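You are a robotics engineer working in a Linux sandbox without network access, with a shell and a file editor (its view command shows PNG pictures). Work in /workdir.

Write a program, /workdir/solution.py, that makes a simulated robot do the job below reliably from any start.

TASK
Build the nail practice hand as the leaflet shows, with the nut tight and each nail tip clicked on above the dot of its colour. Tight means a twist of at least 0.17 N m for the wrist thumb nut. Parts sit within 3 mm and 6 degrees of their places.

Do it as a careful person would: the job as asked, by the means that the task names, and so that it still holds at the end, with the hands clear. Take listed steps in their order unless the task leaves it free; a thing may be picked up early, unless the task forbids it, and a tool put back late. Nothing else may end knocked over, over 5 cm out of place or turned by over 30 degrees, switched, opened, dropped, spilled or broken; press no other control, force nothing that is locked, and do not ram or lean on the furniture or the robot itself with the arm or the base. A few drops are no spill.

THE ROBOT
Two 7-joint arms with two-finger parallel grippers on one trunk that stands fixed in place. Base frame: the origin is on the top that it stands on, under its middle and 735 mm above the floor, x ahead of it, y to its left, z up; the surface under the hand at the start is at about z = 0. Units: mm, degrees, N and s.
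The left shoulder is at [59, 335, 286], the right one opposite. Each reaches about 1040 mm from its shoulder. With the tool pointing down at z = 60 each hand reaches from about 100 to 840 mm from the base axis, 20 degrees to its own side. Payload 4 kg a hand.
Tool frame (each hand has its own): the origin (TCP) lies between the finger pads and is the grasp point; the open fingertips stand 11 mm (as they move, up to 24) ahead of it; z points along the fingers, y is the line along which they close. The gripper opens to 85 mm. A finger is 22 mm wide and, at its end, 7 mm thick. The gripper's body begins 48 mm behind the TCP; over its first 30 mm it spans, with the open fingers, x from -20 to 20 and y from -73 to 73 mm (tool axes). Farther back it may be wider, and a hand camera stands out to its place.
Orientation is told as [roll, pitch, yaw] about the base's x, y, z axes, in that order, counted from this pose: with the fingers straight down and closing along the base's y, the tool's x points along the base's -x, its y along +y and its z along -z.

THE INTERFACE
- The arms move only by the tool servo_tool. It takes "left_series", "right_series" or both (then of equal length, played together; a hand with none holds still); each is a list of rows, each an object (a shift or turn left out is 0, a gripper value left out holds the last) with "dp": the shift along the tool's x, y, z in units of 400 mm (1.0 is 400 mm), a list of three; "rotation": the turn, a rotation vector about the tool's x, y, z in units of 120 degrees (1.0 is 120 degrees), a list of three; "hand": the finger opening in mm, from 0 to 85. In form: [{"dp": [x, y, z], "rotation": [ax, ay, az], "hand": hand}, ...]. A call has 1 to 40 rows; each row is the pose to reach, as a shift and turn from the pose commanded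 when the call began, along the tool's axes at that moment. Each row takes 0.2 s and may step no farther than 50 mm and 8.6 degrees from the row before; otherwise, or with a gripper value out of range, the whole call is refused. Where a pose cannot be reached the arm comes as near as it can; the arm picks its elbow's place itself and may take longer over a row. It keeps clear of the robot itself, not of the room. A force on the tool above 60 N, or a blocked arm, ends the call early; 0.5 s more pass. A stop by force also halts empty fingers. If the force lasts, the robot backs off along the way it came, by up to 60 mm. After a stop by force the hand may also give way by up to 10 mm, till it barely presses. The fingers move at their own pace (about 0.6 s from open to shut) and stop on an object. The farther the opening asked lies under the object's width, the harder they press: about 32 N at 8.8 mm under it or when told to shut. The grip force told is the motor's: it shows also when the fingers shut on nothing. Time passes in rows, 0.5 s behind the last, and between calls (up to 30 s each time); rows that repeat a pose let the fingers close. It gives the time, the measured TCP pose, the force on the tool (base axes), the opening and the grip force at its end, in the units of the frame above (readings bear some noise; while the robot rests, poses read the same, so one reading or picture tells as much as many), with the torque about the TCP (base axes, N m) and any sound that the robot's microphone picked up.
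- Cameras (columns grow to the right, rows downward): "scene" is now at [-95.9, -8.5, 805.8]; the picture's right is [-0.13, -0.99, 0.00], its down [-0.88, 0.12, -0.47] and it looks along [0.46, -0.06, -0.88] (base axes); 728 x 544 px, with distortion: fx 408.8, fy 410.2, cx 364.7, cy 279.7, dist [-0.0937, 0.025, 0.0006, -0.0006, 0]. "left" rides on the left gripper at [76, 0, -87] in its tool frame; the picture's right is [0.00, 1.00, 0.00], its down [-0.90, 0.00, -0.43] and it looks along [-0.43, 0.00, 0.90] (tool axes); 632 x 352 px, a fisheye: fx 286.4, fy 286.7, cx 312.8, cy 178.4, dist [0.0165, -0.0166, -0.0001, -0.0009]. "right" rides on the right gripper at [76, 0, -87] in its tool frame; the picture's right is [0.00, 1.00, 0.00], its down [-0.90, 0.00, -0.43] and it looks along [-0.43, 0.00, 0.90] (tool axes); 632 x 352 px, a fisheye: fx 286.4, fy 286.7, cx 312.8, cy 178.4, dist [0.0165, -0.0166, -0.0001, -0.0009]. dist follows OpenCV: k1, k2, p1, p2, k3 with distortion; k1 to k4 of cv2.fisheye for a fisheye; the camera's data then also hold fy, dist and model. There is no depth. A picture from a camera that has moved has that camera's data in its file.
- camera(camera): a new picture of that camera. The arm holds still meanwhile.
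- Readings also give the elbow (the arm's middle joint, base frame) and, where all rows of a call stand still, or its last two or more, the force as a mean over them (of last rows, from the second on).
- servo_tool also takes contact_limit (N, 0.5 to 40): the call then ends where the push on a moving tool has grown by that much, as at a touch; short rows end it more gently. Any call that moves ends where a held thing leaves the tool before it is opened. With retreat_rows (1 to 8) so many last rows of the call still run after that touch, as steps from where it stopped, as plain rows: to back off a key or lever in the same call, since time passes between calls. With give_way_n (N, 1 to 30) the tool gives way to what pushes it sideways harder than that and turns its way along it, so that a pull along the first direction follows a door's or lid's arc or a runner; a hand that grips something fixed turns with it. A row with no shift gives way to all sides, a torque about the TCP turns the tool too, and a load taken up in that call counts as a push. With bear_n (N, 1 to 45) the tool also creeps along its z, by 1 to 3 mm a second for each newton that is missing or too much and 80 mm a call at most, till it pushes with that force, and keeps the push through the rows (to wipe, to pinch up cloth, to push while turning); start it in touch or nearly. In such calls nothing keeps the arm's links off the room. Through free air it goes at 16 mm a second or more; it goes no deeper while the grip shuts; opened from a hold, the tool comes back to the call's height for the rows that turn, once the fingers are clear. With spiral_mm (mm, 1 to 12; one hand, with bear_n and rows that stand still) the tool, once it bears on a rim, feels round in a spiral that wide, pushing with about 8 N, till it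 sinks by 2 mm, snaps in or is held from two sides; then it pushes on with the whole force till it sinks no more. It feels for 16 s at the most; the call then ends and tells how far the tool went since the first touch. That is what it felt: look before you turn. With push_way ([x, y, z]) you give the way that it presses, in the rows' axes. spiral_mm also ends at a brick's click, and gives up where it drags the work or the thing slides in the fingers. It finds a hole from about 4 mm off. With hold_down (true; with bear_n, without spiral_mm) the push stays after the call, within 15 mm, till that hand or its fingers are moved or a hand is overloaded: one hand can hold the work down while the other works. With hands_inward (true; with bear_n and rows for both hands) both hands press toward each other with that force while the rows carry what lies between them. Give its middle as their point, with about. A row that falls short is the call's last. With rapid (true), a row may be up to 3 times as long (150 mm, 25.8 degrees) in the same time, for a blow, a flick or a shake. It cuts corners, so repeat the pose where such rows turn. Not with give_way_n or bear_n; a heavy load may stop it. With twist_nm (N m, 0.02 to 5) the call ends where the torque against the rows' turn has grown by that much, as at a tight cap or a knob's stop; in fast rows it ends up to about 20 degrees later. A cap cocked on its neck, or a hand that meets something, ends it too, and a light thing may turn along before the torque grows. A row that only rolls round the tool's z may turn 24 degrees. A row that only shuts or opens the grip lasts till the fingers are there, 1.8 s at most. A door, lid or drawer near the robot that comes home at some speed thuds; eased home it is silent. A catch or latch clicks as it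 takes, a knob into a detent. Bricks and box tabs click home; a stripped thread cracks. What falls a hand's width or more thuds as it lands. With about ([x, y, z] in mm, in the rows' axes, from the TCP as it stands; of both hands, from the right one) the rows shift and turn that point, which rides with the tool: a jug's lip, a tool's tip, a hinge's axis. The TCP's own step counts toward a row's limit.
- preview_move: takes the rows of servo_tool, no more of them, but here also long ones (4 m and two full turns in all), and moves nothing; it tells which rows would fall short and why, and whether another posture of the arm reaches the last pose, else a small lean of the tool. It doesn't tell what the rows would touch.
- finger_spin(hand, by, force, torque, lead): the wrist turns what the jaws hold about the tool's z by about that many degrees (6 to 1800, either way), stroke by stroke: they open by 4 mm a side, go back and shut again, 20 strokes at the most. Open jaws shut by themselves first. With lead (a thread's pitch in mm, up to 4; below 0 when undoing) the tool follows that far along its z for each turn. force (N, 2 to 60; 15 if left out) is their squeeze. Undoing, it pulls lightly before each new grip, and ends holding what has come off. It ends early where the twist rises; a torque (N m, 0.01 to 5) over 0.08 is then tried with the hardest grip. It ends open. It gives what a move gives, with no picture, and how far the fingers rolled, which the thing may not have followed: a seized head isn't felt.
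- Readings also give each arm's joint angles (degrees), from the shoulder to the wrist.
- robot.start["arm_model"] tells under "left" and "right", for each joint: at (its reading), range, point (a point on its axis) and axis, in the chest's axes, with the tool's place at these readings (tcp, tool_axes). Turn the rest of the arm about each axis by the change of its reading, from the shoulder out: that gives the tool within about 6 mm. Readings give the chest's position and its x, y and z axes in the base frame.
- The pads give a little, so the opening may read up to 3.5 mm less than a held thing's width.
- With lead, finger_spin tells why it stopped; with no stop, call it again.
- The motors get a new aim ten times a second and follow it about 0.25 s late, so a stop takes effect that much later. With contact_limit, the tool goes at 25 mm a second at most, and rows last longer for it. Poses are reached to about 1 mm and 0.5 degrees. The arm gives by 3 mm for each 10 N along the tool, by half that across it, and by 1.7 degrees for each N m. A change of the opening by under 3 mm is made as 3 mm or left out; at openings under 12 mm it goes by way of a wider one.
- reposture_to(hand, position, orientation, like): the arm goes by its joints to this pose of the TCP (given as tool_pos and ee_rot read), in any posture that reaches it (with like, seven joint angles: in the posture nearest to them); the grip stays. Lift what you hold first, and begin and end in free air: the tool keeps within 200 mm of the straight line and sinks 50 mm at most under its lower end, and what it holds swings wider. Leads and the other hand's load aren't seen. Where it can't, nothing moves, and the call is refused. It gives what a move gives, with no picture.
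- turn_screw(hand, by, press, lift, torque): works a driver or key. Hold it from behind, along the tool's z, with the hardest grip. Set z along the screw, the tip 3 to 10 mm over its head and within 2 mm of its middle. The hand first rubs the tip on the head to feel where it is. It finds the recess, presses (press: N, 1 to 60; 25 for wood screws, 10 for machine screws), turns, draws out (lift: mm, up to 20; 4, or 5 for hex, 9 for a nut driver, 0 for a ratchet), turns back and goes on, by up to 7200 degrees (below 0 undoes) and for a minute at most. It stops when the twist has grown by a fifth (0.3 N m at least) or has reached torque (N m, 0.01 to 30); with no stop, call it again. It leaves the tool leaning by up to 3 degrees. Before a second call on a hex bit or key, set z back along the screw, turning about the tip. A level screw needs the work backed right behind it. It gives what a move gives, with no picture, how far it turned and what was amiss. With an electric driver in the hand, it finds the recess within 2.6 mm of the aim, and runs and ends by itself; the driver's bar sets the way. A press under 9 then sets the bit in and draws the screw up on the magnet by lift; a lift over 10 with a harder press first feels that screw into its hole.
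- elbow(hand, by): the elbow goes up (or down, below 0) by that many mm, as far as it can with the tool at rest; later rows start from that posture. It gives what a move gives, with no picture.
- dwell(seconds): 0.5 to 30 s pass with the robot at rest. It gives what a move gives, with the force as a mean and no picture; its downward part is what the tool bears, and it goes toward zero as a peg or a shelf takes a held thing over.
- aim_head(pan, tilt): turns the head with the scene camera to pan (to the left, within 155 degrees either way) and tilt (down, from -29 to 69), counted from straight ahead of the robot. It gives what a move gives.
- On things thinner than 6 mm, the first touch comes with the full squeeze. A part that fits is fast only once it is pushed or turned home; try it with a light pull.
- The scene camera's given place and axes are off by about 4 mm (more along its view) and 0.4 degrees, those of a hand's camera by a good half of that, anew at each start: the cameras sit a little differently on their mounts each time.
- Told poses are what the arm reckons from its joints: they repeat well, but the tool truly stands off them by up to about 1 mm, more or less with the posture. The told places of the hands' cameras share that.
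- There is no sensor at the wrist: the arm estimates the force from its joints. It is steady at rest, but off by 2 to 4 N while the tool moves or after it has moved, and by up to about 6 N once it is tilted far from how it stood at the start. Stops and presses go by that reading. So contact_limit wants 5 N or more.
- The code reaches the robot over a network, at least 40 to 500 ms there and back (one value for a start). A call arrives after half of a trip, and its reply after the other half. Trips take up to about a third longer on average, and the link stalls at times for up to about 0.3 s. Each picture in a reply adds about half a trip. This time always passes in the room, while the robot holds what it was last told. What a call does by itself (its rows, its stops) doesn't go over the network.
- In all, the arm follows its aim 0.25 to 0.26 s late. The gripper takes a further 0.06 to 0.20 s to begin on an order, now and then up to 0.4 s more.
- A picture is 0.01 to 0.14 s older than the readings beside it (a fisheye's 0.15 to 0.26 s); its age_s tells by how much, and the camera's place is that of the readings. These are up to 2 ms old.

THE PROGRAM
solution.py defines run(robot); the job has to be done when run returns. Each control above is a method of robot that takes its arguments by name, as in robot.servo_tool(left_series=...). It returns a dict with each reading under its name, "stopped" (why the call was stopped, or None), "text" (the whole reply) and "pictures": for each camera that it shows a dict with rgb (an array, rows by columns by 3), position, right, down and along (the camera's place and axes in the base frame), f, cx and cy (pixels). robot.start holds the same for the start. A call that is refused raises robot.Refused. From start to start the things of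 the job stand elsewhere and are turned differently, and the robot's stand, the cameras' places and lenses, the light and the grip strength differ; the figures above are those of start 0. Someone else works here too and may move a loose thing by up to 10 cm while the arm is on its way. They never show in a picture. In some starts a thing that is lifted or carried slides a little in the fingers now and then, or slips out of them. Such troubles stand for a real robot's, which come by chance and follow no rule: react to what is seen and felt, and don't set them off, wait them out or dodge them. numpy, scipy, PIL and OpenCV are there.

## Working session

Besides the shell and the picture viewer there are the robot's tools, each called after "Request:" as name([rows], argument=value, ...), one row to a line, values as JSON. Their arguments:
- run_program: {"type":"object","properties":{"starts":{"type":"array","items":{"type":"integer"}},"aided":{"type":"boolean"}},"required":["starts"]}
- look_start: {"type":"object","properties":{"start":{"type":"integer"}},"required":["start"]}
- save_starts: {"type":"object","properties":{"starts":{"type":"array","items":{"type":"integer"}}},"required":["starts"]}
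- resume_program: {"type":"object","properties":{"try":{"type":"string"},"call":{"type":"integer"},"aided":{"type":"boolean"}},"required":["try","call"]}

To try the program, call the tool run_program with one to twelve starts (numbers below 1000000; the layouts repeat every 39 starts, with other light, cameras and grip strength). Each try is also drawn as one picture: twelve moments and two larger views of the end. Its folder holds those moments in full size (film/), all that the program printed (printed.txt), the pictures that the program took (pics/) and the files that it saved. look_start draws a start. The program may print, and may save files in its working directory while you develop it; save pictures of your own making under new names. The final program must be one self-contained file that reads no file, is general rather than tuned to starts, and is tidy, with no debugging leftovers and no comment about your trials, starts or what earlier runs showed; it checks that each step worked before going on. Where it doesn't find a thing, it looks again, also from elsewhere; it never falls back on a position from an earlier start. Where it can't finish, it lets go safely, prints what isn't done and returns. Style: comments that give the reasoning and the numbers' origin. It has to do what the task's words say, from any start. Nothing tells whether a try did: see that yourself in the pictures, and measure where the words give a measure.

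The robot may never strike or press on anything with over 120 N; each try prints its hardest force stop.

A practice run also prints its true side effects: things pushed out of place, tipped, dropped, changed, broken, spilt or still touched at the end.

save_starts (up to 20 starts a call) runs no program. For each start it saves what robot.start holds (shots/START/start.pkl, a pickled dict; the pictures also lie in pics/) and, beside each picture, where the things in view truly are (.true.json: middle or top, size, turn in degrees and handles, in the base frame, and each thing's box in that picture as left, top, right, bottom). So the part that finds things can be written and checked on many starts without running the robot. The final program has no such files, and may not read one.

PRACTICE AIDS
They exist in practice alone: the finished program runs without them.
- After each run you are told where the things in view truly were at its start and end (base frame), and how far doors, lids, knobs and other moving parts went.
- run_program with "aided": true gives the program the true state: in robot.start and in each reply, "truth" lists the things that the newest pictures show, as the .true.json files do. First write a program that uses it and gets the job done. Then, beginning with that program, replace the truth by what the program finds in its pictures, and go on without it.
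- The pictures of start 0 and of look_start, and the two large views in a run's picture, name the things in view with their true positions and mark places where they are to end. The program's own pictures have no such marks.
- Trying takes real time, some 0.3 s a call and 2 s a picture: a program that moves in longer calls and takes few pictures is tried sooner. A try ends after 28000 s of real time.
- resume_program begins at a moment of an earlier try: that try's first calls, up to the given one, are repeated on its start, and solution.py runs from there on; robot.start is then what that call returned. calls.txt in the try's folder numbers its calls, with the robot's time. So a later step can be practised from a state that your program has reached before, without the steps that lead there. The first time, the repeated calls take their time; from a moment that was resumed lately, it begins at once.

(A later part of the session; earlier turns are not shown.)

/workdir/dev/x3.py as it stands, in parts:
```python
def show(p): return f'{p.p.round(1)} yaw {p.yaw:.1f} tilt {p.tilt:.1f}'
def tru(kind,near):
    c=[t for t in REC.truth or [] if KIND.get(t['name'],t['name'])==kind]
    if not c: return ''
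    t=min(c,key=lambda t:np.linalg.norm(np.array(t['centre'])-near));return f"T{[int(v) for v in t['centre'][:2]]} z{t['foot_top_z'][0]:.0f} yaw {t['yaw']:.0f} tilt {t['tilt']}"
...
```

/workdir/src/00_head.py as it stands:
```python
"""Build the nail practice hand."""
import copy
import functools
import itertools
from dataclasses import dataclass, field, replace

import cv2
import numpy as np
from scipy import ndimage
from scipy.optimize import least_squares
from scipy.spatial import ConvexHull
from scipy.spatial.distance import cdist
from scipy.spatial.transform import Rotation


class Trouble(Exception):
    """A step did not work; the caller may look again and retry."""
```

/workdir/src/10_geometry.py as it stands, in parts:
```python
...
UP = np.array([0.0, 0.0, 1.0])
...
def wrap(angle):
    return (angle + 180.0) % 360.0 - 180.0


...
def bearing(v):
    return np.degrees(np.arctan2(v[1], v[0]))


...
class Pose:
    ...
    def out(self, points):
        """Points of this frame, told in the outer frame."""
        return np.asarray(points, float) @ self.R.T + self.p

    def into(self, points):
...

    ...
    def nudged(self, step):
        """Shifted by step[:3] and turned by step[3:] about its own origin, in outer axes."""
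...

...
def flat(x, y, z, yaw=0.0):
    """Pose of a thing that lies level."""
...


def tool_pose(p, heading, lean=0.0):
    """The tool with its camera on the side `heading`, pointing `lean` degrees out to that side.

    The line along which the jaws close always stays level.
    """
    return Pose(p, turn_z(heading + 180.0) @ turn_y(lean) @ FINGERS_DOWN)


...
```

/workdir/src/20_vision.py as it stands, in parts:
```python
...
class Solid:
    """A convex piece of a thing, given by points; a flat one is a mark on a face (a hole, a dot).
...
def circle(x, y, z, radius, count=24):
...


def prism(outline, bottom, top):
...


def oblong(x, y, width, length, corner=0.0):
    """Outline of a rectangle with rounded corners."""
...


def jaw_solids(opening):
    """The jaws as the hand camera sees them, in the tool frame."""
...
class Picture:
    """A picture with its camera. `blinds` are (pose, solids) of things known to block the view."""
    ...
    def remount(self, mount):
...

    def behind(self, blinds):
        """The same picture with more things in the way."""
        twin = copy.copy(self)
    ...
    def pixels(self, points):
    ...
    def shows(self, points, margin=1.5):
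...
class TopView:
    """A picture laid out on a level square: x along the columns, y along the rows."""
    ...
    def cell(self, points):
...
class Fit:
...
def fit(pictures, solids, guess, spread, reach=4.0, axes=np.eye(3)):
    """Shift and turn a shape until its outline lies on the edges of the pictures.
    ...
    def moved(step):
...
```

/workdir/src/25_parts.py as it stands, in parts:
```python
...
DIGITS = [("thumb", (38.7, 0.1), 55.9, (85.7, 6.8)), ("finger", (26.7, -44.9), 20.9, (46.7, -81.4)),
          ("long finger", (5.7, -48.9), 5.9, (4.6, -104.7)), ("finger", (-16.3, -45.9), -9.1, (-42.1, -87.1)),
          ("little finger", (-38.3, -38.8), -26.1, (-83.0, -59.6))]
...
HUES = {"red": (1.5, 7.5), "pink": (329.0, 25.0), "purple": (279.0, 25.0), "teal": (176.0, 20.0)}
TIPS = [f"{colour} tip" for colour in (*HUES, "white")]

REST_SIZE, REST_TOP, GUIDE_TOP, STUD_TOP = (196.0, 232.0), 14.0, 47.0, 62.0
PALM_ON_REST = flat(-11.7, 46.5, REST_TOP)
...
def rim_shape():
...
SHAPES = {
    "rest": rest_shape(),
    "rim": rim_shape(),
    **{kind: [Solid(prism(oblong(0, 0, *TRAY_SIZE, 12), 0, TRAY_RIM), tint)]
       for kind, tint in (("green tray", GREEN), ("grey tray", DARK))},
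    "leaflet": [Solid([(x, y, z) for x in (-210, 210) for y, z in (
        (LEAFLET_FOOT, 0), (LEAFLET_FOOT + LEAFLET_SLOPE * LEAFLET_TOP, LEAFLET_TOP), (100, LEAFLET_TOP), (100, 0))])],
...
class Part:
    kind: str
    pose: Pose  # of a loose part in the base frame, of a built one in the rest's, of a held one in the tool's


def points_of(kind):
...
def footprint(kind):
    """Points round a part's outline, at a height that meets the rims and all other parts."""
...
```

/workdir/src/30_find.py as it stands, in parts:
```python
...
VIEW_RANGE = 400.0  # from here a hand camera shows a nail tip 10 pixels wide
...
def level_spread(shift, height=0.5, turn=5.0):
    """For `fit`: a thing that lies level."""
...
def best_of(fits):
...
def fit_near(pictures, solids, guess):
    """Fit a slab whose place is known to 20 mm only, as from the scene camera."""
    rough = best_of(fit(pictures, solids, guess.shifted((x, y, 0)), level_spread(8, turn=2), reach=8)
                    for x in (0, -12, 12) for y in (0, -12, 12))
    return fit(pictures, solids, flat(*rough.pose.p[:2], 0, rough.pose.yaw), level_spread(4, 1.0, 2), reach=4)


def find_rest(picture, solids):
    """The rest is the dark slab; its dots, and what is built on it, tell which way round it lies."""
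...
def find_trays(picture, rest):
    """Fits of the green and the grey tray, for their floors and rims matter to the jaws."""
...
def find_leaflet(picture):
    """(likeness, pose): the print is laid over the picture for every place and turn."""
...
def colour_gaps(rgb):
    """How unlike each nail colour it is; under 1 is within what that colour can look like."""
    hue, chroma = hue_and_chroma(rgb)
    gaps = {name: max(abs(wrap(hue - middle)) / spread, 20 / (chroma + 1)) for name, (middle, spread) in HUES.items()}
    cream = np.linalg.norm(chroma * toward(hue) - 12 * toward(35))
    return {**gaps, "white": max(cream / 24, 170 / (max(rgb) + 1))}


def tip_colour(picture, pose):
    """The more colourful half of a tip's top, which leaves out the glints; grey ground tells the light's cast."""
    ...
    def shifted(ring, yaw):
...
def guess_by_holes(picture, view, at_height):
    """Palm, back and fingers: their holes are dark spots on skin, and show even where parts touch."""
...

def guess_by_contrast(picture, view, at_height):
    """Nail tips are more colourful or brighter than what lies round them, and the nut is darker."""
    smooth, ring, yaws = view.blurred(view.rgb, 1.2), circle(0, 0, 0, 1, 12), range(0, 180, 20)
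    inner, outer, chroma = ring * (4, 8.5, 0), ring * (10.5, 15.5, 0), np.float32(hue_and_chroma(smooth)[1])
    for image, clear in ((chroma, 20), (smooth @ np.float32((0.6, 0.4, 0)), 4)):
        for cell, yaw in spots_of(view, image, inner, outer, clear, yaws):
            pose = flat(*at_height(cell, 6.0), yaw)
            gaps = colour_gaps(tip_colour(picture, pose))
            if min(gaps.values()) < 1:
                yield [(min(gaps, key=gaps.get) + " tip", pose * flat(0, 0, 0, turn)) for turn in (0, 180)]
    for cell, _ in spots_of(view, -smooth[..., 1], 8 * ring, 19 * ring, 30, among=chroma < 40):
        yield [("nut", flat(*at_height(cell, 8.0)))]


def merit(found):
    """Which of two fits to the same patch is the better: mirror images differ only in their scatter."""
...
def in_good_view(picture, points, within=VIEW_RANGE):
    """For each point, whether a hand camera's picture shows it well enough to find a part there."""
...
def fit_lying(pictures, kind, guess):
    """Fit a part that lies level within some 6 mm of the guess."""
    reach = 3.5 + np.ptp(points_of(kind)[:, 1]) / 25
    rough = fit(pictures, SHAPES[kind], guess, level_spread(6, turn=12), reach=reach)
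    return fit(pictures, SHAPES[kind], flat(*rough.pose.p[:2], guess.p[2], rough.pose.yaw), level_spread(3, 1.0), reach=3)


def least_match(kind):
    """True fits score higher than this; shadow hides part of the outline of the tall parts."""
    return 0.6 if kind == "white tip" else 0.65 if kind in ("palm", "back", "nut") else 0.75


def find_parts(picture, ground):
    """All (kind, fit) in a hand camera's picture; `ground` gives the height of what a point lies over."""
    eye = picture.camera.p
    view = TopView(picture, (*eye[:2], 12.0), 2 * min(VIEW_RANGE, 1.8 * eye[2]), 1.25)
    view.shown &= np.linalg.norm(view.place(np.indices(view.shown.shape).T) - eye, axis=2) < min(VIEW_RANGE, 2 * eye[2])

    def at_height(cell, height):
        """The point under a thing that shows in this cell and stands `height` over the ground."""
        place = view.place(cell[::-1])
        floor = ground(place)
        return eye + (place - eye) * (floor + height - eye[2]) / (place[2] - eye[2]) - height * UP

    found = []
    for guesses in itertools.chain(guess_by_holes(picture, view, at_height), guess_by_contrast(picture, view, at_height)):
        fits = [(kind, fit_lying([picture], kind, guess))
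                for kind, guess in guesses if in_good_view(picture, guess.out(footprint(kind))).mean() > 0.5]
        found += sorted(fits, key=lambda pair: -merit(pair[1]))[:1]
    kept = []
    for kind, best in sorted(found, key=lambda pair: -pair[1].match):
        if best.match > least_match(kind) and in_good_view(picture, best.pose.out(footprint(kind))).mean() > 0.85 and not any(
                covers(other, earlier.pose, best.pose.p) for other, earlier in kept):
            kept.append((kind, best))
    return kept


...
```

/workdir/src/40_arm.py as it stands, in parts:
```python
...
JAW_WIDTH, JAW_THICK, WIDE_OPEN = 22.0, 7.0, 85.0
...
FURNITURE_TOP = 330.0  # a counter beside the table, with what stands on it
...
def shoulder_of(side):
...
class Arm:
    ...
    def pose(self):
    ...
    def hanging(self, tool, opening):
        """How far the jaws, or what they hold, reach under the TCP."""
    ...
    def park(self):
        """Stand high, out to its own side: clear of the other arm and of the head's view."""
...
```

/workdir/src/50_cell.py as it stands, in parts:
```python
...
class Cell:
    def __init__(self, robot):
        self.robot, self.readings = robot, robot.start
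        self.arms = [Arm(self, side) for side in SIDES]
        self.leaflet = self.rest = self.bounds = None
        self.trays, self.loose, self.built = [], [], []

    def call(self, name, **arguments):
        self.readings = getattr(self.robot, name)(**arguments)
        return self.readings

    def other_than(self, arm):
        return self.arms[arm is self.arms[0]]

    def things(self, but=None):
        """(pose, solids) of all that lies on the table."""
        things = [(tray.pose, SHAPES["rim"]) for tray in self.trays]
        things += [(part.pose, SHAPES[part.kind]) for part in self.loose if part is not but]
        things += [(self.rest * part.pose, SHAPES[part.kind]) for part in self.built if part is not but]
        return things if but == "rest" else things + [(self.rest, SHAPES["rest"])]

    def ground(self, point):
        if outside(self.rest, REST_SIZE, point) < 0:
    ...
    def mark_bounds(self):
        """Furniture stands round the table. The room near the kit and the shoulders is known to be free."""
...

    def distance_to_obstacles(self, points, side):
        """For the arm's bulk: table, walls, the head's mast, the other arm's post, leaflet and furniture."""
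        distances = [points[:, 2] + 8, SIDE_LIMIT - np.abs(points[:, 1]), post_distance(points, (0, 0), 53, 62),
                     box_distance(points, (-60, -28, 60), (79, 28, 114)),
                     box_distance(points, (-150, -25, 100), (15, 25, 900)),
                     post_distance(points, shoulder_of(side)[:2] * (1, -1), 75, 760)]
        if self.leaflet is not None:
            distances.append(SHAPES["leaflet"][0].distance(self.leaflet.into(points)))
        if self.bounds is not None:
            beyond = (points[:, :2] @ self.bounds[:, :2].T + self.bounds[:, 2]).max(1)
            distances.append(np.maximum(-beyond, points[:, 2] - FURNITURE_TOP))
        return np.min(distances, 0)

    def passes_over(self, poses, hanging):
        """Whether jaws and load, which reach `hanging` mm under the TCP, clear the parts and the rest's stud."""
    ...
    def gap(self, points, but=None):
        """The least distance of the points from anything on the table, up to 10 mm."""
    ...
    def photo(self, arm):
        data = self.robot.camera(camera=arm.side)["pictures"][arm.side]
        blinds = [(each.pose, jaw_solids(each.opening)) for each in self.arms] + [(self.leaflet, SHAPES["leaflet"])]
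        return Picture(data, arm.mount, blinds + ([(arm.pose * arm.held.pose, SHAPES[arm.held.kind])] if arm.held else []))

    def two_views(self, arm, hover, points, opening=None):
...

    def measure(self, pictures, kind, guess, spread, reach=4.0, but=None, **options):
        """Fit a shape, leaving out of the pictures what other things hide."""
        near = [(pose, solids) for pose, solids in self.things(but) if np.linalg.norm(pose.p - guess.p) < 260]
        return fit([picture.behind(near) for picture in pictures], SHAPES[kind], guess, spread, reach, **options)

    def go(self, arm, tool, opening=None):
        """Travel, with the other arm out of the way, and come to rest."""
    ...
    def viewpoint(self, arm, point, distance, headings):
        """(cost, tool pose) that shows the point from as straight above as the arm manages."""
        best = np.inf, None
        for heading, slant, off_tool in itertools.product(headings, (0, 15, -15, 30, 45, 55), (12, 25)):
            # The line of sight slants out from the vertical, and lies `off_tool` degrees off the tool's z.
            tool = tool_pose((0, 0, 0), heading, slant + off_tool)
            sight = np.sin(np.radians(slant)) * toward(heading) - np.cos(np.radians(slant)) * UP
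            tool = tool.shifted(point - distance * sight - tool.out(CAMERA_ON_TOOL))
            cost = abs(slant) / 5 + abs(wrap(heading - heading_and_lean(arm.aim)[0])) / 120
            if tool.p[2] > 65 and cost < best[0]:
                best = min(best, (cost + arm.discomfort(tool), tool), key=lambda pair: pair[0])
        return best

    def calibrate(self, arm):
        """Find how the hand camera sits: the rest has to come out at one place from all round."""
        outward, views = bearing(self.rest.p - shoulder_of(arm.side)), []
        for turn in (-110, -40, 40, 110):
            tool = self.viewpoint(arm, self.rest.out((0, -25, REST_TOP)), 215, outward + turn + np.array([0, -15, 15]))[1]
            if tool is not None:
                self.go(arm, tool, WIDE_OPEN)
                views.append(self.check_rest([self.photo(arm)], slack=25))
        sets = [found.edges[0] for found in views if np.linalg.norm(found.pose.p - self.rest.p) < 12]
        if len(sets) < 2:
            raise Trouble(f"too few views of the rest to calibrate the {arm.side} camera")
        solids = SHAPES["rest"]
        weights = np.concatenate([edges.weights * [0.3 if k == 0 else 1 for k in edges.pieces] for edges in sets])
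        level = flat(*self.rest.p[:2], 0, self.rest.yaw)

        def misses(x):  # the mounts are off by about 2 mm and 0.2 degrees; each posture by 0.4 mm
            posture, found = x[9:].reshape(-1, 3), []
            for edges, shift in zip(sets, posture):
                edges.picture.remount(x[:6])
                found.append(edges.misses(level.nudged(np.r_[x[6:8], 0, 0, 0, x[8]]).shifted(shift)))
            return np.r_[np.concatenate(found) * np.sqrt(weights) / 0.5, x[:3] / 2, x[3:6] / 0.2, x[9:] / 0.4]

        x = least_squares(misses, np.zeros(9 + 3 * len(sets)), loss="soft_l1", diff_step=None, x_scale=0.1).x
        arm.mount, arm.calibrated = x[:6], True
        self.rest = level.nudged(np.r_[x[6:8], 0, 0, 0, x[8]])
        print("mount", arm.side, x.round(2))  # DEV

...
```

```bash
cd /workdir && for s in 10 3; do echo "--- $s"; sed -n '/^== back/,/^== nut/p' runs/017_start$s/printed.txt | cut -c1-250 | tail -28; done
```

```text
--- 10
  rest [277.4 203.   -1.1] yaw -90.7 tilt 0.0 0.91 0.50 T[277, 203] z0 yaw -91 tilt 0
located back [346.7 485.2   3.5] yaw -87.8 tilt 0.0 0.87 0.95 0.44 T[347, 485] z4 yaw -88 tilt 0
  clamp [346.7 485.2  17.5] yaw -87.8 tilt 0.0 7.0 (array([-0.2,  0.4,  0.4, -0. , -0.1,  0.2]), array([-0.3, -0.6,  1.5])) (array([ 0.4, -0.4,  0.1,  0.1,  0.1,  0. ]), array([ 0.8, -0.1,  2. ]))
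  clamp [346.7 485.2   3.5] yaw -87.8 tilt 0.0 7.0 (array([-0.2, -0.4,  0.2, -0. , -0.1,  0.2]), array([-0.3, -0.4,  2.3])) (array([ 0.5, -0.3,  0.7,  0.1,  0.1, -0.1]), array([-0.4, -0.4,  2.1]))
  clamp [346.7 485.2   3.5] yaw -87.8 tilt 0.0 0.0 (array([-0.1,  0.1, -0.3, -0. , -0.1,  0.2]), array([-0.3, -1.4,  1.9])) (array([ 0.6,  0.4,  0.8, -0.2, -0.1, -0. ]), array([0.3, 1.4, 0.3]))
  squeeze 1.4
  clamp [346.7 485.2   3.5] yaw -87.8 tilt 0.0 -2.8 (array([-0. , -2.3, -0.5, -0.4, -0. ,  0.2]), array([-1.5, -6.3,  3.2])) (array([ 1.4,  2.7,  0.8,  0.2, -0.4,  0.1]), array([ 1.2,  6.2, -1. ]))
  squeeze 6.4
  clamp [346.7 485.2   3.5] yaw -87.8 tilt 0.0 -4.8 (array([-0.4, -3.9, -0.6, -0.7,  0.1,  0.2]), array([ -2. , -10.3,   5.1])) (array([ 1.8,  4.8,  0.6,  0.5, -0.5,  0.1]), array([ 1.9,  8.2, -0.4]))
  squeeze 9.4
  clamp [346.7 485.2   3.5] yaw -87.8 tilt 0.0 -6.4 (array([-0.8, -4.7, -0.6, -0.9,  0.1,  0.1]), array([ -2.8, -12.5,   5.2])) (array([ 2.5,  6.6,  1. ,  0.8, -0.6,  0.2]), array([ 2.1, 11.5, -0.6]))
  squeeze 12.2
  clamp [346.7 485.2   3.5] yaw -87.8 tilt 0.0 -7.6 (array([-1.2, -5.8, -0.6, -0.9,  0.1,  0.2]), array([ -3.3, -14. ,   5.5])) (array([ 2.5,  7.8,  1. ,  0.9, -0.6,  0.2]), array([ 2.8, 12.3, -0.8]))
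  clamped [ 0.6  1.5 -0.  -0.   0.   0.7] 0.86 0.89
  clamp [346.7 485.2  70. ] yaw -87.8 tilt 0.0 -7.6 (array([-1.3, -5.9, -5.5, -1.3,  0.4,  0.2]), array([ -4.1, -12. ,  -0.3])) (array([ 2.3,  7.3,  1.7,  0.9, -0.6,  0.2]), array([ 3.8, 12.8, -1.3]))
  back [ 0.3  0.7  3.   2.1 -0.3  0.1] 0.71 0.84 squeeze 13 [347.4 487.1  67.5] yaw -87.1 tilt 1.6 T[347, 486] z65 yaw -87 tilt 4
  clamp [324.  214.1  70. ] yaw -90.7 tilt 0.0 -7.6 (array([-2.1, -8.3, -3.6, -1.7,  0.4,  0.2]), array([ -3. , -13.7,  -0.2])) (array([ 2.1,  4.8,  0.8,  0.8, -0.3,  0.3]), array([ 3.5, 15.4, -1.6]))
  back [ 0.1  0.   2.   1.7  0.5 -0. ] 0.63 0.86 squeeze 15 [324.1 212.6  68. ] yaw -90.1 tilt 1.2 T[324, 212] z67 yaw -90 tilt 2
  clamp [324.  215.6  67.9] yaw -91.4 tilt 1.2 -7.6 (array([-1.4, -8.2, -3.9, -1.6,  0.7,  0.2]), array([ -4. , -14.8,   0. ])) (array([ 2.6,  5.1,  1.1,  0.6, -0.4,  0.1]), array([ 4. , 13.2, -0.9]))
  back [-0.1  0.6  2.4  1.8 -0.1  0. ] 0.67 0.86 squeeze 15 [324.4 214.9  65.9] yaw -90.6 tilt 0.4 T[324, 214] z64 yaw -91 tilt 2
  clamp [323.6 214.9  57. ] yaw -91.4 tilt 1.2 -7.6 (array([-1.5, -8.3, -3.4, -1.6,  0.7,  0.1]), array([ -4. , -14.4,   0.8])) (array([ 2.5,  4.9,  0.6,  0.5, -0.5,  0.4]), array([ 3.7, 13.2,  0.1]))
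  back [-0.1  0.1  1.9  1.8 -0.1 -0.1] 0.73 0.86 squeeze 14 [324.2 213.4  55. ] yaw -90.9 tilt 0.1 T[324, 213] z54 yaw -91 tilt 1
  clamp [323.5 215.6  44.1] yaw -91.2 tilt 1.1 -7.6 (array([-1.9, -8.4, -3.3, -1.6,  0.6, -0.1]), array([ -4.2, -13.8,   1.2])) (array([ 3. ,  4.8,  0.4,  0.5, -0.5,  0.2]), array([ 3.2, 12. , -0.4]))
  back [ 0.2  0.2  2.1  1.4 -0.1 -0.3] 0.63 0.87 squeeze 13 [324.2 214.   42.3] yaw -91.2 tilt 0.3 T[324, 214] z42 yaw -91 tilt 1
  clamp [323.5 215.6  44.1] yaw -91.2 tilt 1.1 7.0 (array([ 1. ,  0.3,  0.8, -0.3,  0.3, -0. ]), array([-0.7, -0.5,  0.7])) (array([-0.3, -0.5,  0.6, -0.1, -0.1, -0.1]), array([-0.7, -2.4, -1.3]))
  clamp [323.5 215.6 104.1] yaw -91.2 tilt 1.1 7.0 (array([ 1. ,  0.2,  0.8, -0.2,  0.1, -0.1]), array([-0.1, -0.9,  0.3])) (array([-0.2, -0.2,  0.8, -0.1, -0.1, -0.1]), array([ 0.6, -0.5, -1.1]))
  left T[324, 214] z38 yaw -92 tilt 0 [324.  214.1  36.9] yaw -90.7 tilt 0.0
== nut 225
--- 3
  rest [553.7  59.7  -1.4] yaw 4.3 tilt 0.0 0.96 0.53 T[554, 59] z0 yaw 4 tilt 0
located back [770.6 -71.6   3.3] yaw 43.4 tilt 0.0 0.84 0.86 0.44 T[771, -72] z4 yaw 44 tilt 0
  clamp [770.6 -71.6  17.3] yaw 43.4 tilt 0.0 7.0 (array([-0. ,  0.1, -0.1,  0. , -0.1, -0. ]), array([1.4, 1.1, 0.1])) (array([ 0.3,  0.3,  0.2,  0.1, -0.1, -0.1]), array([-1.5,  0.2, -1.6]))
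  clamp [770.6 -71.6   3.3] yaw 43.4 tilt 0.0 7.0 (array([ 0.3, -0.1, -0.2,  0. , -0.1, -0. ]), array([1.4, 0.6, 0.1])) (array([ 0.4,  0.3,  0.4,  0.1, -0.1, -0.1]), array([-2.2, -0.7,  0.8]))
  clamp [770.6 -71.6   3.3] yaw 43.4 tilt 0.0 0.0 (array([-0.2, -0.7, -0.1,  0. , -0.1, -0. ]), array([ 1.9, -1.1, -0.7])) (array([ 0.2,  0.1,  0.1,  0.1, -0.1, -0.1]), array([-1.9,  1.6, -1.6]))
  squeeze 2.0
  clamp [770.6 -71.6   3.3] yaw 43.4 tilt 0.0 -2.7 (array([ 0.9, -2.7,  0.2, -0.3, -0.2, -0.2]), array([ 2.3, -3. , -0.9])) (array([ 0.8,  2.7, -0.2, -0. ,  0.2,  0.4]), array([-1.1,  1.6, -1.7]))
  squeeze 2.9
  clamp [770.6 -71.6   3.3] yaw 43.4 tilt 0.0 -5.2 (array([ 1.2, -5.5,  0.2, -0.5, -0.3, -0.3]), array([ 3.6, -5.4, -1.1])) (array([ 0.4,  4.1, -0.3,  0.1,  0.3,  0.4]), array([-3.2,  4.1,  0.7]))
  squeeze 5.6
  clamp [770.6 -71.6   3.3] yaw 43.4 tilt 0.0 -7.4 (array([ 2.2, -7.5,  0.2, -0.6, -0.3, -0.5]), array([ 4.1, -7.4, -1.2])) (array([ 0.3,  5.9, -0.3,  0.2,  0.3,  0.4]), array([-4.2,  5.8,  1.2]))
  squeeze 7.6
  clamp [770.6 -71.6   3.3] yaw 43.4 tilt 0.0 -9.2 (array([ 3. , -9.6,  0. , -0.8, -0.4, -0.7]), array([ 5.1, -9. , -1.5])) (array([ 0.4,  7.4, -0.2,  0.2,  0.4,  0.3]), array([-4.8,  8.5,  2. ]))
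  clamped [ 1.2 -0.4 -0.   0.  -0.   1.2] 0.87 0.71
  clamp [770.6 -71.6  70. ] yaw 43.4 tilt 0.0 -9.2 (array([ 2.4, -9.6, -0.3, -0.7, -0.3, -0.7]), array([ 5.5, -7.9, -3.4])) (array([-0.1,  7.3, -2.6,  0.4,  0.4,  0.4]), array([-4.4, 10. , -1.6]))
  back [ 0.6 -0.4 -1.1 -0.1 -0.7 -0. ] 0.77 0.72 squeeze 10 [771.7 -72.3  68.7] yaw 44.6 tilt 0.6 T[771, -73] z68 yaw 45 tilt 1
  clamp [538.5 105.2  70. ] yaw 4.3 tilt 0.0 -9.2 (array([-1.8, -8.3, -4. , -0.7,  0.6, -0.4]), array([ -2.1, -11. ,  -2.4])) (array([ 3.1,  8.1, -0.1,  0.6, -0.2,  0.6]), array([ 1.6,  9.5, -2.7]))
  back [-1.2  0.8  1.7  0.4 -2.5  2. ] 0.68 0.72 squeeze 11 [539.4 106.3  67.5] yaw 7.9 tilt 2.2 T[540, 106] z66 yaw 8 tilt 3
  clamp [537.6 104.2  68.6] yaw 0.8 tilt 2.2 -9.2 (array([-2.6, -7.8, -3.9, -1. ,  0.4, -0.3]), array([ -2.9, -10.4,  -2. ])) (array([ 3.5,  8. , -0.4,  0.7, -0.4,  0.7]), array([ 1.8, 11.6, -0.4]))
  back [-1.   0.9  1.8  0.3 -2.4  2. ] 0.68 0.72 squeeze 12 [538.4 105.5  65.8] yaw 4.4 tilt 0.4 T[539, 105] z67 yaw 4 tilt 1
  clamp [537.7 103.9  57.7] yaw 0.7 tilt 2.3 -9.2 (array([-2.3, -7.9, -4.4, -0.9,  0.2, -0.4]), array([ -3. , -10. ,   0.9])) (array([ 3.7,  8.3,  0.2,  0.7, -0.5,  0.6]), array([ 2.9, 11.1,  0.5]))
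  back [-1.   1.2  2.2  0.3 -2.3  2.1] 0.65 0.72 squeeze 12 [539.  105.4  55.2] yaw 4.4 tilt 0.2 T[539, 105] z55 yaw 4 tilt 2
  clamp [537.2 103.7  44.5] yaw 0.7 tilt 2.3 -9.2 (array([-2.3, -8.1, -3.3, -0.7,  0.1, -0.3]), array([ -3.9, -10.3,   0.1])) (array([ 4.2,  8.4, -0.1,  0.5, -0.5,  0.6]), array([ 5.2, 10.2, -1.8]))
  back [-0.8  1.1  1.5  0.7 -2.4  1.5] 0.73 0.72 squeeze 13 [538.8 105.1  42.7] yaw 3.8 tilt 0.6 T[539, 105] z43 yaw 4 tilt 1
  clamp [537.2 103.7  44.5] yaw 0.7 tilt 2.3 7.0 (array([-0.5, -0.6, -0.9, -0.1,  0. ,  0.2]), array([ 0.9,  0.8, -1. ])) (array([-0.8, -0.5, -0. ,  0.1,  0.2,  0.2]), array([-1.1, -0.1, -1.5]))
  clamp [537.2 103.7 104.5] yaw 0.7 tilt 2.3 7.0 (array([-0.6, -1. , -0.6, -0.1,  0. ,  0.2]), array([ 1.5, -0.6, -2.3])) (array([-0.3, -0.7, -0. ,  0.1,  0.2,  0.2]), array([-1.3, -0.9, -1. ]))
  left T[540, 105] z38 yaw 4 tilt 0 [538.5 105.2  36.6] yaw 4.3 tilt 0.0
== nut 330
```

```bash
cd /workdir && cp -r src tmp/src_bak_0130 && python3 - <<'E'
# ---------------- geometry
g=open('src/10_geometry.py').read()
g=g.replace('''def tool_pose(p, heading''','''def levelled(pose, z=None):
    return flat(*pose.p[:2], pose.p[2] if z is None else z, pose.yaw)


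def differ(first, second, shift, turn):
    """Whether two poses differ by more than so many millimetres or degrees, seen from above."""
    return np.linalg.norm((first.p - second.p)[:2]) > shift or abs(wrap(first.yaw - second.yaw)) > turn


def tool_pose(p, heading''',1)
g=g.replace('''def levelled(''','''HALF_TURN = flat(0, 0, 0, 180)


def levelled(''',1)
open('src/10_geometry.py','w').write(g)
h=open('src/00_head.py').read()
h=h.replace('''class Trouble(Exception):
    """A step did not work; the caller may look again and retry."""
''','''class Trouble(Exception):
    """A step did not work; the caller may look again and retry."""


class Outdated(Trouble):
    """A close look has shown that the plan no longer fits; nothing was touched."""
''').replace("from dataclasses import","import re\nfrom collections import Counter\nfrom dataclasses import")
open('src/00_head.py','w').write(h)
# ---------------- parts
p=open('src/25_parts.py').read()
p=p.replace('''    pose: Pose  # of a loose part in the base frame, of a built one in the rest's, of a held one in the tool's
''','''    pose: Pose  # in the base frame; of a held part in the tool's
    score: float = 1.0  # how well it matched when it was last seen
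    either_way: bool = True  # a nail tip's ends are nearly alike, so a closer look may turn it round


@dataclass(eq=False)
class Seat:
    """A part's place on the hand."""
    kind: str
    pose: Pose  # in the rest's frame
    base: "Seat"  # the part that carries it; None for the rest's own pins
    focus: np.ndarray  # the points that have to be in sight for fitting it, in the part's frame
    depth: float  # how far pin or peg enter it
''')
p=p.replace('''TIPS = [f"{colour} tip" for colour in (*HUES, "white")]
''','''TIPS = [f"{colour} tip" for colour in (*HUES, "white")]
KIT = ["palm", *(kind for kind, *_ in DIGITS), "back", "nut", *TIPS]
''')
p=p.replace('''    "rim": rim_shape(),
''','''    "rim": rim_shape(),
    "robot": [*(Solid(prism(circle(60, y, 0, 62, 12), 0, 330)) for y in (-330, 330)),  # the arms' posts and the mast
              Solid(prism(circle(0, 0, 0, 55, 12), 0, 62)), Solid(prism(oblong(10, 0, 140, 56), 60, 114))],
''')
open('src/25_parts.py','w').write(p)
# ---------------- find
s=open('src/30_find.py').read()
s=s.replace("flat(*rough.pose.p[:2], 0, rough.pose.yaw)","levelled(rough.pose, 0)").replace("flat(*rough.pose.p[:2], guess.p[2], rough.pose.yaw)","levelled(rough.pose, guess.p[2])")
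s=s.replace('''    gaps = {name: max(abs(wrap(hue - middle)) / spread, 20 / (chroma + 1)) for name, (middle, spread) in HUES.items()}
''','''    gaps = {f"{name} tip": max(abs(wrap(hue - middle)) / spread, 20 / (chroma + 1))
            for name, (middle, spread) in HUES.items()}
''').replace('{**gaps, "white": max','{**gaps, "white tip": max')
s=s.replace("def guess_by_contrast(picture, view, at_height):","def guess_by_contrast(picture, view, at_height, kinds):").replace("guess_by_contrast(picture, view, at_height))","guess_by_contrast(picture, view, at_height, kinds))")
s=s.replace('''            if min(gaps.values()) < 1:
                yield [(min(gaps, key=gaps.get) + " tip", pose * flat(0, 0, 0, turn)) for turn in (0, 180)]
''','''            for kind in [kind for kind in sorted(gaps, key=gaps.get) if kind in kinds and gaps[kind] < 1.15][:1]:
                yield [(kind, pose), (kind, pose * HALF_TURN)]
''')
a=s.index("def least_match");
s=s[:a]+'''def least_match(kind, distance):
    """True fits score higher. Shadow hides some of a tall part's outline; any pale patch is a little like the white tip."""
    if kind == "white tip":
        return 0.66 if distance < 210 else 0.76
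    return 0.65 if kind in ("palm", "back", "nut") else 0.75


def find_parts(picture, ground, kinds):
    """The parts of these kinds in a hand camera's picture; `ground` gives the height of what a point lies over."""
    eye = picture.camera.p
    view = TopView(picture, (*eye[:2], 12.0), 2 * min(VIEW_RANGE, 1.8 * eye[2]), 1.25)
    view.shown &= np.linalg.norm(view.place(np.indices(view.shown.shape).T) - eye, axis=2) < min(VIEW_RANGE, 2 * eye[2])

    def at_height(cell, height):
        """The point under a thing that shows in this cell and stands `height` over the ground."""
        place = view.place(cell[::-1])
        return eye + (place - eye) * (ground(place) + height - eye[2]) / (place[2] - eye[2]) - height * UP

    def share_in_view(kind, pose):
        return in_good_view(picture, pose.out(footprint(kind))).mean()

    parts = []
    for guesses in itertools.chain(guess_by_holes(picture, view, at_height),
                                   guess_by_contrast(picture, view, at_height, kinds)):
        fits = [(kind, fit_lying([picture], kind, guess)) for kind, guess in guesses
                if kind in kinds and share_in_view(kind, guess) > 0.5]
        for kind, best in sorted(fits, key=lambda pair: -merit(pair[1]))[:1]:
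            if best.match > least_match(kind, np.linalg.norm(best.pose.p - eye)) and share_in_view(kind, best.pose) > 0.85:
                doubt = colour_gaps(tip_colour(picture, best.pose))[kind] if kind in TIPS else 0
                parts.append(Part(kind, levelled(best.pose), best.match - 0.1 * doubt))
    return apart(sorted(parts, key=lambda part: -part.score))


def covers(part, point):
    """Whether the point lies within the part's outline, seen from above."""
    return ConvexHull(part.pose.out(footprint(part.kind))[:, :2]).equations.dot((*point[:2], 1)).max() < 2


def apart(parts):
    """Of sightings at one place, the first."""
    kept = []
    for part in parts:
        if not any(covers(other, part.pose.p) or covers(part, other.pose.p) for other in kept):
            kept.append(part)
    return kept
'''
open('src/30_find.py','w').write(s)
# ---------------- cell
c=open('src/50_cell.py').read()
c=c.replace('''        self.trays, self.loose, self.built = [], [], []

    def call(self, name, **arguments):
        self.readings = getattr(self.robot, name)(**arguments)
        return self.readings
''','''        self.trays, self.loose, self.built = [], [], []
        self.mirages = []  # sightings at which the jaws closed on nothing
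        self.last_seen = {}  # where each kind of part went missing
        self.snaps = 0

    def call(self, name, **arguments):
        try:
            self.readings = getattr(self.robot, name)(**arguments)
        except self.robot.Refused as refusal:
            raise Trouble(f"{name} was refused: {refusal}") from None
        self.snaps += bool(re.search("heard:.*snap", self.readings["text"]))
        return self.readings

    def forget(self, part):
        self.loose.remove(part)
        self.last_seen[part.kind] = part.pose.p
''')
c=c.replace('''        blinds = [(each.pose, jaw_solids(each.opening)) for each in self.arms] + [(self.leaflet, SHAPES["leaflet"])]
''','''        blinds = [(each.pose, jaw_solids(each.opening)) for each in self.arms]
        blinds += [(self.leaflet, SHAPES["leaflet"]), (flat(0, 0, 0), SHAPES["robot"])]
''')
a=c.index("    def measure(");b=c.index("    def go(")
c=c[:a]+'''    def masked(self, pictures, point, but):
        """The pictures without what the things round the point hide."""
        near = [(pose, solids) for pose, solids in self.things(but) if np.linalg.norm(pose.p - point) < 260]
        return [picture.behind(near) for picture in pictures]

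    def measure(self, pictures, part, guess, spread, reach, **options):
        return fit(self.masked(pictures, guess.p, part), SHAPES[part.kind], guess, spread, reach, **options)

'''+c[b:]
c=c.replace("if tool.p[2] > 65 and cost < best[0]:","if cost < best[0] and self.passes_over([tool], arm.hanging(tool, WIDE_OPEN) + 10):")
a=c.index("    def calibrate(")
c=c[:a]+'''    def look_at(self, point, distance):
        """A picture of the point by the arm that gets there more easily; None if neither does."""
        views = [(arm, *self.viewpoint(arm, point, distance, range(0, 360, 30))) for arm in self.arms]
        arm, _, tool = min(views, key=lambda view: view[1] + np.linalg.norm(view[0].pose.p - point) / 250)
        if tool is None:
            return None
        self.go(arm, tool, WIDE_OPEN)
        return self.photo(arm)

    def check_rest(self, pictures):
        """Measure the rest. A view that shows little of it only confirms its place."""
        pictures = self.masked(pictures, self.rest.p, "rest")
        found = fit(pictures, SHAPES["rest"], self.rest, level_spread(3, 1.0, 1.5), reach=5)
        if found.match < 0.75:
            found = best_of([found, fit_near(pictures, SHAPES["rest"], self.rest)])
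        print("  rest", show(found.pose), f"{found.match:.2f} {found.seen:.2f}", tru("practice hand rest", self.rest.p))  # DEV
        if found.match < 0.5:
            raise Trouble("the rest is not where it was")
        if found.match > 0.75 or differ(found.pose, self.rest, 5, 2):
            self.rest = levelled(found.pose, 0)
        return found
'''
open('src/50_cell.py','w').write(c)
E
cat > src/55_look.py <<'E'


# --------------------------------------------------------------------------
# Looking round: the head's camera finds the large things, the hands' cameras the parts
# --------------------------------------------------------------------------
HEAD_AIMS = [(25, 58), (-25, 58), (0, 45), (0, 66)]  # pan and tilt, where the first picture doesn't do


def scene_pictures(cell):
    yield Picture(cell.robot.camera(camera="scene")["pictures"]["scene"])
    if cell.rest is None:  # the arms hid other things when they stood at their start
        yield Picture(cell.robot.start["pictures"]["scene"])
    for pan, tilt in HEAD_AIMS:
        cell.call("aim_head", pan=pan, tilt=tilt)
        yield Picture(cell.robot.camera(camera="scene")["pictures"]["scene"])


def survey(cell):
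    """Find leaflet, rest and trays, with the arms standing aside."""
    for arm in cell.arms:
        arm.park()
    built = [Solid(seat.pose.out(solid.points), solid.tint, solid.weight)
             for seat in cell.built if seat.kind not in TIPS for solid in SHAPES[seat.kind]]
    leaflet, best = (0.0, None), {}
    for picture in scene_pictures(cell):
        leaflet = max(leaflet, find_leaflet(picture), key=lambda found: found[0])
        picture = picture.behind([(leaflet[1], SHAPES["leaflet"])] * (leaflet[0] > 0.8))
        rest = best_of([find_rest(picture, SHAPES["rest"] + built), *best.get("rest", [])])
        best = {kind: [best_of([found, *best.get(kind, [])])]
                for kind, found in {"rest": rest, **find_trays(picture, rest.pose)}.items()}
        print("survey", round(leaflet[0], 2), {k: (show(v[0].pose), round(v[0].match, 2)) for k, v in best.items()})  # DEV
        # Wrong finds score under 0.7 for the leaflet and about 0.5 for the others.
        if leaflet[0] > 0.8 and rest.match > 0.7 and all(found.match > 0.58 for found, in best.values()):
            break
    if leaflet[0] < 0.6 or min(found.match for found, in best.values()) < 0.45:
        raise Trouble("the leaflet, the rest or a tray is not to be seen")
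    cell.leaflet, rough = leaflet[1], {kind: levelled(found.pose, 0) for kind, (found,) in best.items()}
    rest = rough.pop("rest")
    # This camera is good to 20 mm only, so what the hands' cameras have measured stands unless it has moved.
    if cell.rest is None or differ(cell.rest, rest, 22, 5):
        cell.rest = rest
    known = {tray.kind: tray for tray in cell.trays if not differ(tray.pose, rough[tray.kind], 30, 180)}
    cell.trays = [known.get(kind, Part(kind, pose, score=0.0)) for kind, pose in rough.items()]
    cell.mark_bounds()


def calibrate(cell, arm):
    """Find how a hand camera sits: the rest has to come out at one place from all round. Gives the pictures."""
    outward, views = bearing(cell.rest.p - shoulder_of(arm.side)), []
    for turn in (-110, -40, 40, 110):
        headings = outward + turn + np.array([0, -15, 15])
        tool = cell.viewpoint(arm, cell.rest.out((0, -25, REST_TOP)), 215, headings)[1]
        if tool is not None:
            cell.go(arm, tool, WIDE_OPEN)
            views.append(cell.check_rest([cell.photo(arm)]))
    sets = [found.edges[0] for found in views if not differ(found.pose, cell.rest, 12, 2)]
    if len(sets) < 2:
        raise Trouble(f"too few views of the rest to calibrate the {arm.side} camera")
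    # The plate's edge is blurred by its shadow, so the dots count more.
    weights = np.concatenate([edges.weights * np.where(edges.pieces == 0, 0.3, 1) for edges in sets])

    def rest_at(x):
        return cell.rest.nudged(np.r_[x[6:8], 0, 0, 0, x[8]])

    def misses(x):  # the mounts are off by about 2 mm and 0.2 degrees, and each posture by 0.4 mm
        found = []
        for edges, shift in zip(sets, x[9:].reshape(-1, 3)):
            edges.picture.remount(x[:6])
            found.append(edges.misses(rest_at(x).shifted(shift)))
        return np.r_[np.concatenate(found) * np.sqrt(weights) / 0.5, x[:3] / 2, x[3:6] / 0.2, x[9:] / 0.4]

    x = least_squares(misses, np.zeros(9 + 3 * len(sets)), loss="soft_l1", x_scale=0.1).x
    arm.mount, cell.rest = x[:6], rest_at(x)
    print("mount", arm.side, len(sets), x[:9].round(2))  # DEV
    return [edges.picture for edges in sets]


def read_dots(cell, pictures):
    """The kind of tip for each digit. Each colour is there once, which settles red against pink."""
    gaps = []
    for *_, dot in DIGITS:
        points = cell.rest.out(circle(*dot, REST_TOP, 1.8, 8))
        colours = [picture.colours(picture.pixels(points)[None])[0] for picture in pictures
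                   if picture.behind([(cell.rest, SHAPES["rest"])]).shows(points, margin=0.5).all()]
        if not colours:
            raise Trouble("a dot on the rest is not to be seen")
        gaps.append(colour_gaps(np.median(np.vstack(colours), 0)))
    print("dots", [{k: round(float(v), 1) for k, v in g.items() if v < 2} for g in gaps])  # DEV
    return min(itertools.permutations(TIPS), key=lambda kinds: sum(gap[kind] ** 2 for gap, kind in zip(gaps, kinds)))


def take_stock(cell, picture, but=None):
    """Bring the trays and the list of loose parts up to date with a hand camera's picture."""
    for tray in cell.trays:  # its score is how much of its outline the best view so far has matched
        if in_good_view(picture, tray.pose.out(footprint(tray.kind))).mean() > max(tray.score, 0.3):
            found = fit_near([picture], SHAPES[tray.kind], tray.pose)
            print("  tray", tray.kind, show(found.pose), f"{found.match:.2f} {found.seen:.2f}", tru("palm parts tray" if tray.kind[:4] == "gree" else "finger parts tray", tray.pose.p))  # DEV
            if found.match > 0.55 and found.match * found.seen > tray.score:
                tray.pose, tray.score = levelled(found.pose, 0), found.match * found.seen
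    picture = picture.behind([(cell.rest, SHAPES["rest"][1:])]
                             + [(cell.rest * seat.pose, SHAPES[seat.kind]) for seat in cell.built])
    kinds = Counter(KIT) - Counter(seat.kind for seat in cell.built)
    seen = [part for part in find_parts(picture, cell.ground, kinds) if cell.beyond_bounds(part.pose.p) < 0
            and not any(mirage.kind == part.kind and covers(mirage, part.pose.p) for mirage in cell.mirages)]
    others = [part for part in cell.loose if part is not but]
    # A part is gone where the picture would surely show it; where it is seen anew, the new sighting counts.
    unseen = [part for part in others if not in_good_view(picture, part.pose.out(footprint(part.kind)), 300).all()]
    cell.last_seen.update({part.kind: part.pose.p for part in others})
    cell.loose = apart([but] * (but is not None) + sorted(seen + unseen, key=lambda part: -part.score - 0.1 * (part in seen)))
    cell.mark_bounds()
    print("  stock", [(part.kind, part.pose.p[:2].round().tolist(), round(float(part.score), 2)) for part in seen], "dropped", [part.kind for part in others if not any(q.kind == part.kind for q in cell.loose)])  # DEV


def search(cell, kinds, distances):
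    """Look over the table until parts of all these kinds are known, from each distance in turn.

    It begins where a part was seen last, or else at the tray that it belongs in.
    """
    grid = np.array([(x, y, 0.0) for x in range(0, 1100, 30) for y in range(-600, 800, 30)])
    grid = grid[(cell.beyond_bounds(grid) < -40) & (SHAPES["leaflet"][0].distance(cell.leaflet.into(grid + UP)) > 10)
                & np.all([solid.distance(grid + UP) > 10 for solid in SHAPES["robot"]], 0)]
    for distance in distances:
        unseen = grid
        while len(unseen):
            missing = list(Counter(kinds) - Counter(part.kind for part in cell.loose))
            if not missing:
                return
            tray = cell.trays[missing[0] not in ("palm", "back", "nut")]
            centre = cell.last_seen.get(missing[0], tray.pose.p)
            nearest = unseen[np.argmin(np.linalg.norm(unseen - centre, axis=1))]
            near = np.linalg.norm(unseen - nearest, axis=1) < 0.35 * distance
            print("search", missing, distance, unseen[near].mean(0), len(unseen))  # DEV
            picture = cell.look_at(unseen[near].mean(0), distance)
            done = np.linalg.norm(unseen - nearest, axis=1) < (1 if picture else 0.35 * distance)
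            if picture:
                take_stock(cell, picture)
                # A point counts as seen with room for a part round it.
                room = circle(0, 0, 0, 15 + np.ptp(points_of(missing[0])[:, 1]) / 4, 4)
                done |= np.all([in_good_view(picture, unseen + shift, 1.35 * distance) for shift in room], 0)
            unseen = unseen[~done]
E
python3 - <<'E'
c=open('/workdir/src/50_cell.py').read()
c=c.replace('''    def distance_to_obstacles(''','''    def beyond_bounds(self, points):
        return (points[..., :2] @ self.bounds[:, :2].T + self.bounds[:, 2]).max(-1)

    def distance_to_obstacles(''').replace('''            beyond = (points[:, :2] @ self.bounds[:, :2].T + self.bounds[:, 2]).max(1)
            distances.append(np.maximum(-beyond, points[:, 2] - FURNITURE_TOP))''','''            distances.append(np.maximum(-self.beyond_bounds(points), points[:, 2] - FURNITURE_TOP))''')
open('/workdir/src/50_cell.py','w').write(c)
E
cat dev/t_plan.py
```

```text
from lay import *
import sys
def hs(h,pose): 
    t=pose*h.tool;return f"{h.arm.side[0]}({heading_and_lean(t)[0]:.0f},{heading_and_lean(t)[1]:.0f},r{np.degrees(np.arcsin(t.R[2,1])):.0f})"
for n in map(int,sys.argv[1:]):
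    cell=layout(n);t0=time.time();print('==',n,len(cell.loose),flush=True);S=seats()
    for kind,seat in S:
        c=[p for p in cell.loose if p.kind==kind]
        if not c: cell.built.append(Part(kind,seat));continue
        part=c[0];msg=[];t1=time.time();E=Errand(cell,part,seat)
        for k in range(8):
            m=E.next_move(2.0)
            if not m:
                for o in sorted((o for o in cell.loose if o is not part and np.linalg.norm(o.pose.p-part.pose.p)<280),key=lambda o:np.linalg.norm(o.pose.p-part.pose.p)):
                    m=Errand(cell,o,dict(S)[o.kind]).stopover(2.0,part.pose.p)
                    if m: break
            if not m: msg.append('STUCK');break
            if m.how=='mount':
                if msg or kind=='back' or m.holds[0].cost>10: msg.append(f'take {m.holds[0].cost:.0f} '+' '.join(hs(h,part.pose) for h in m.holds)+f' turn {wrap(E.seat.yaw-part.pose.yaw):.0f}')
                break
            msg.append(f'{m.how} {m.part.kind if m.part is not part else ""} {hs(m.holds[0],m.part.pose)} {m.part.pose.step_to(m.goal)[[0,1,5]].round().astype(int).tolist()}');m.part.pose=m.goal
        if msg: print('  ',kind,*msg,f'{time.time()-t1:.0f}s',sep=' | ',flush=True)
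        cell.loose.remove(part);part.pose=seat;cell.built.append(part)
```

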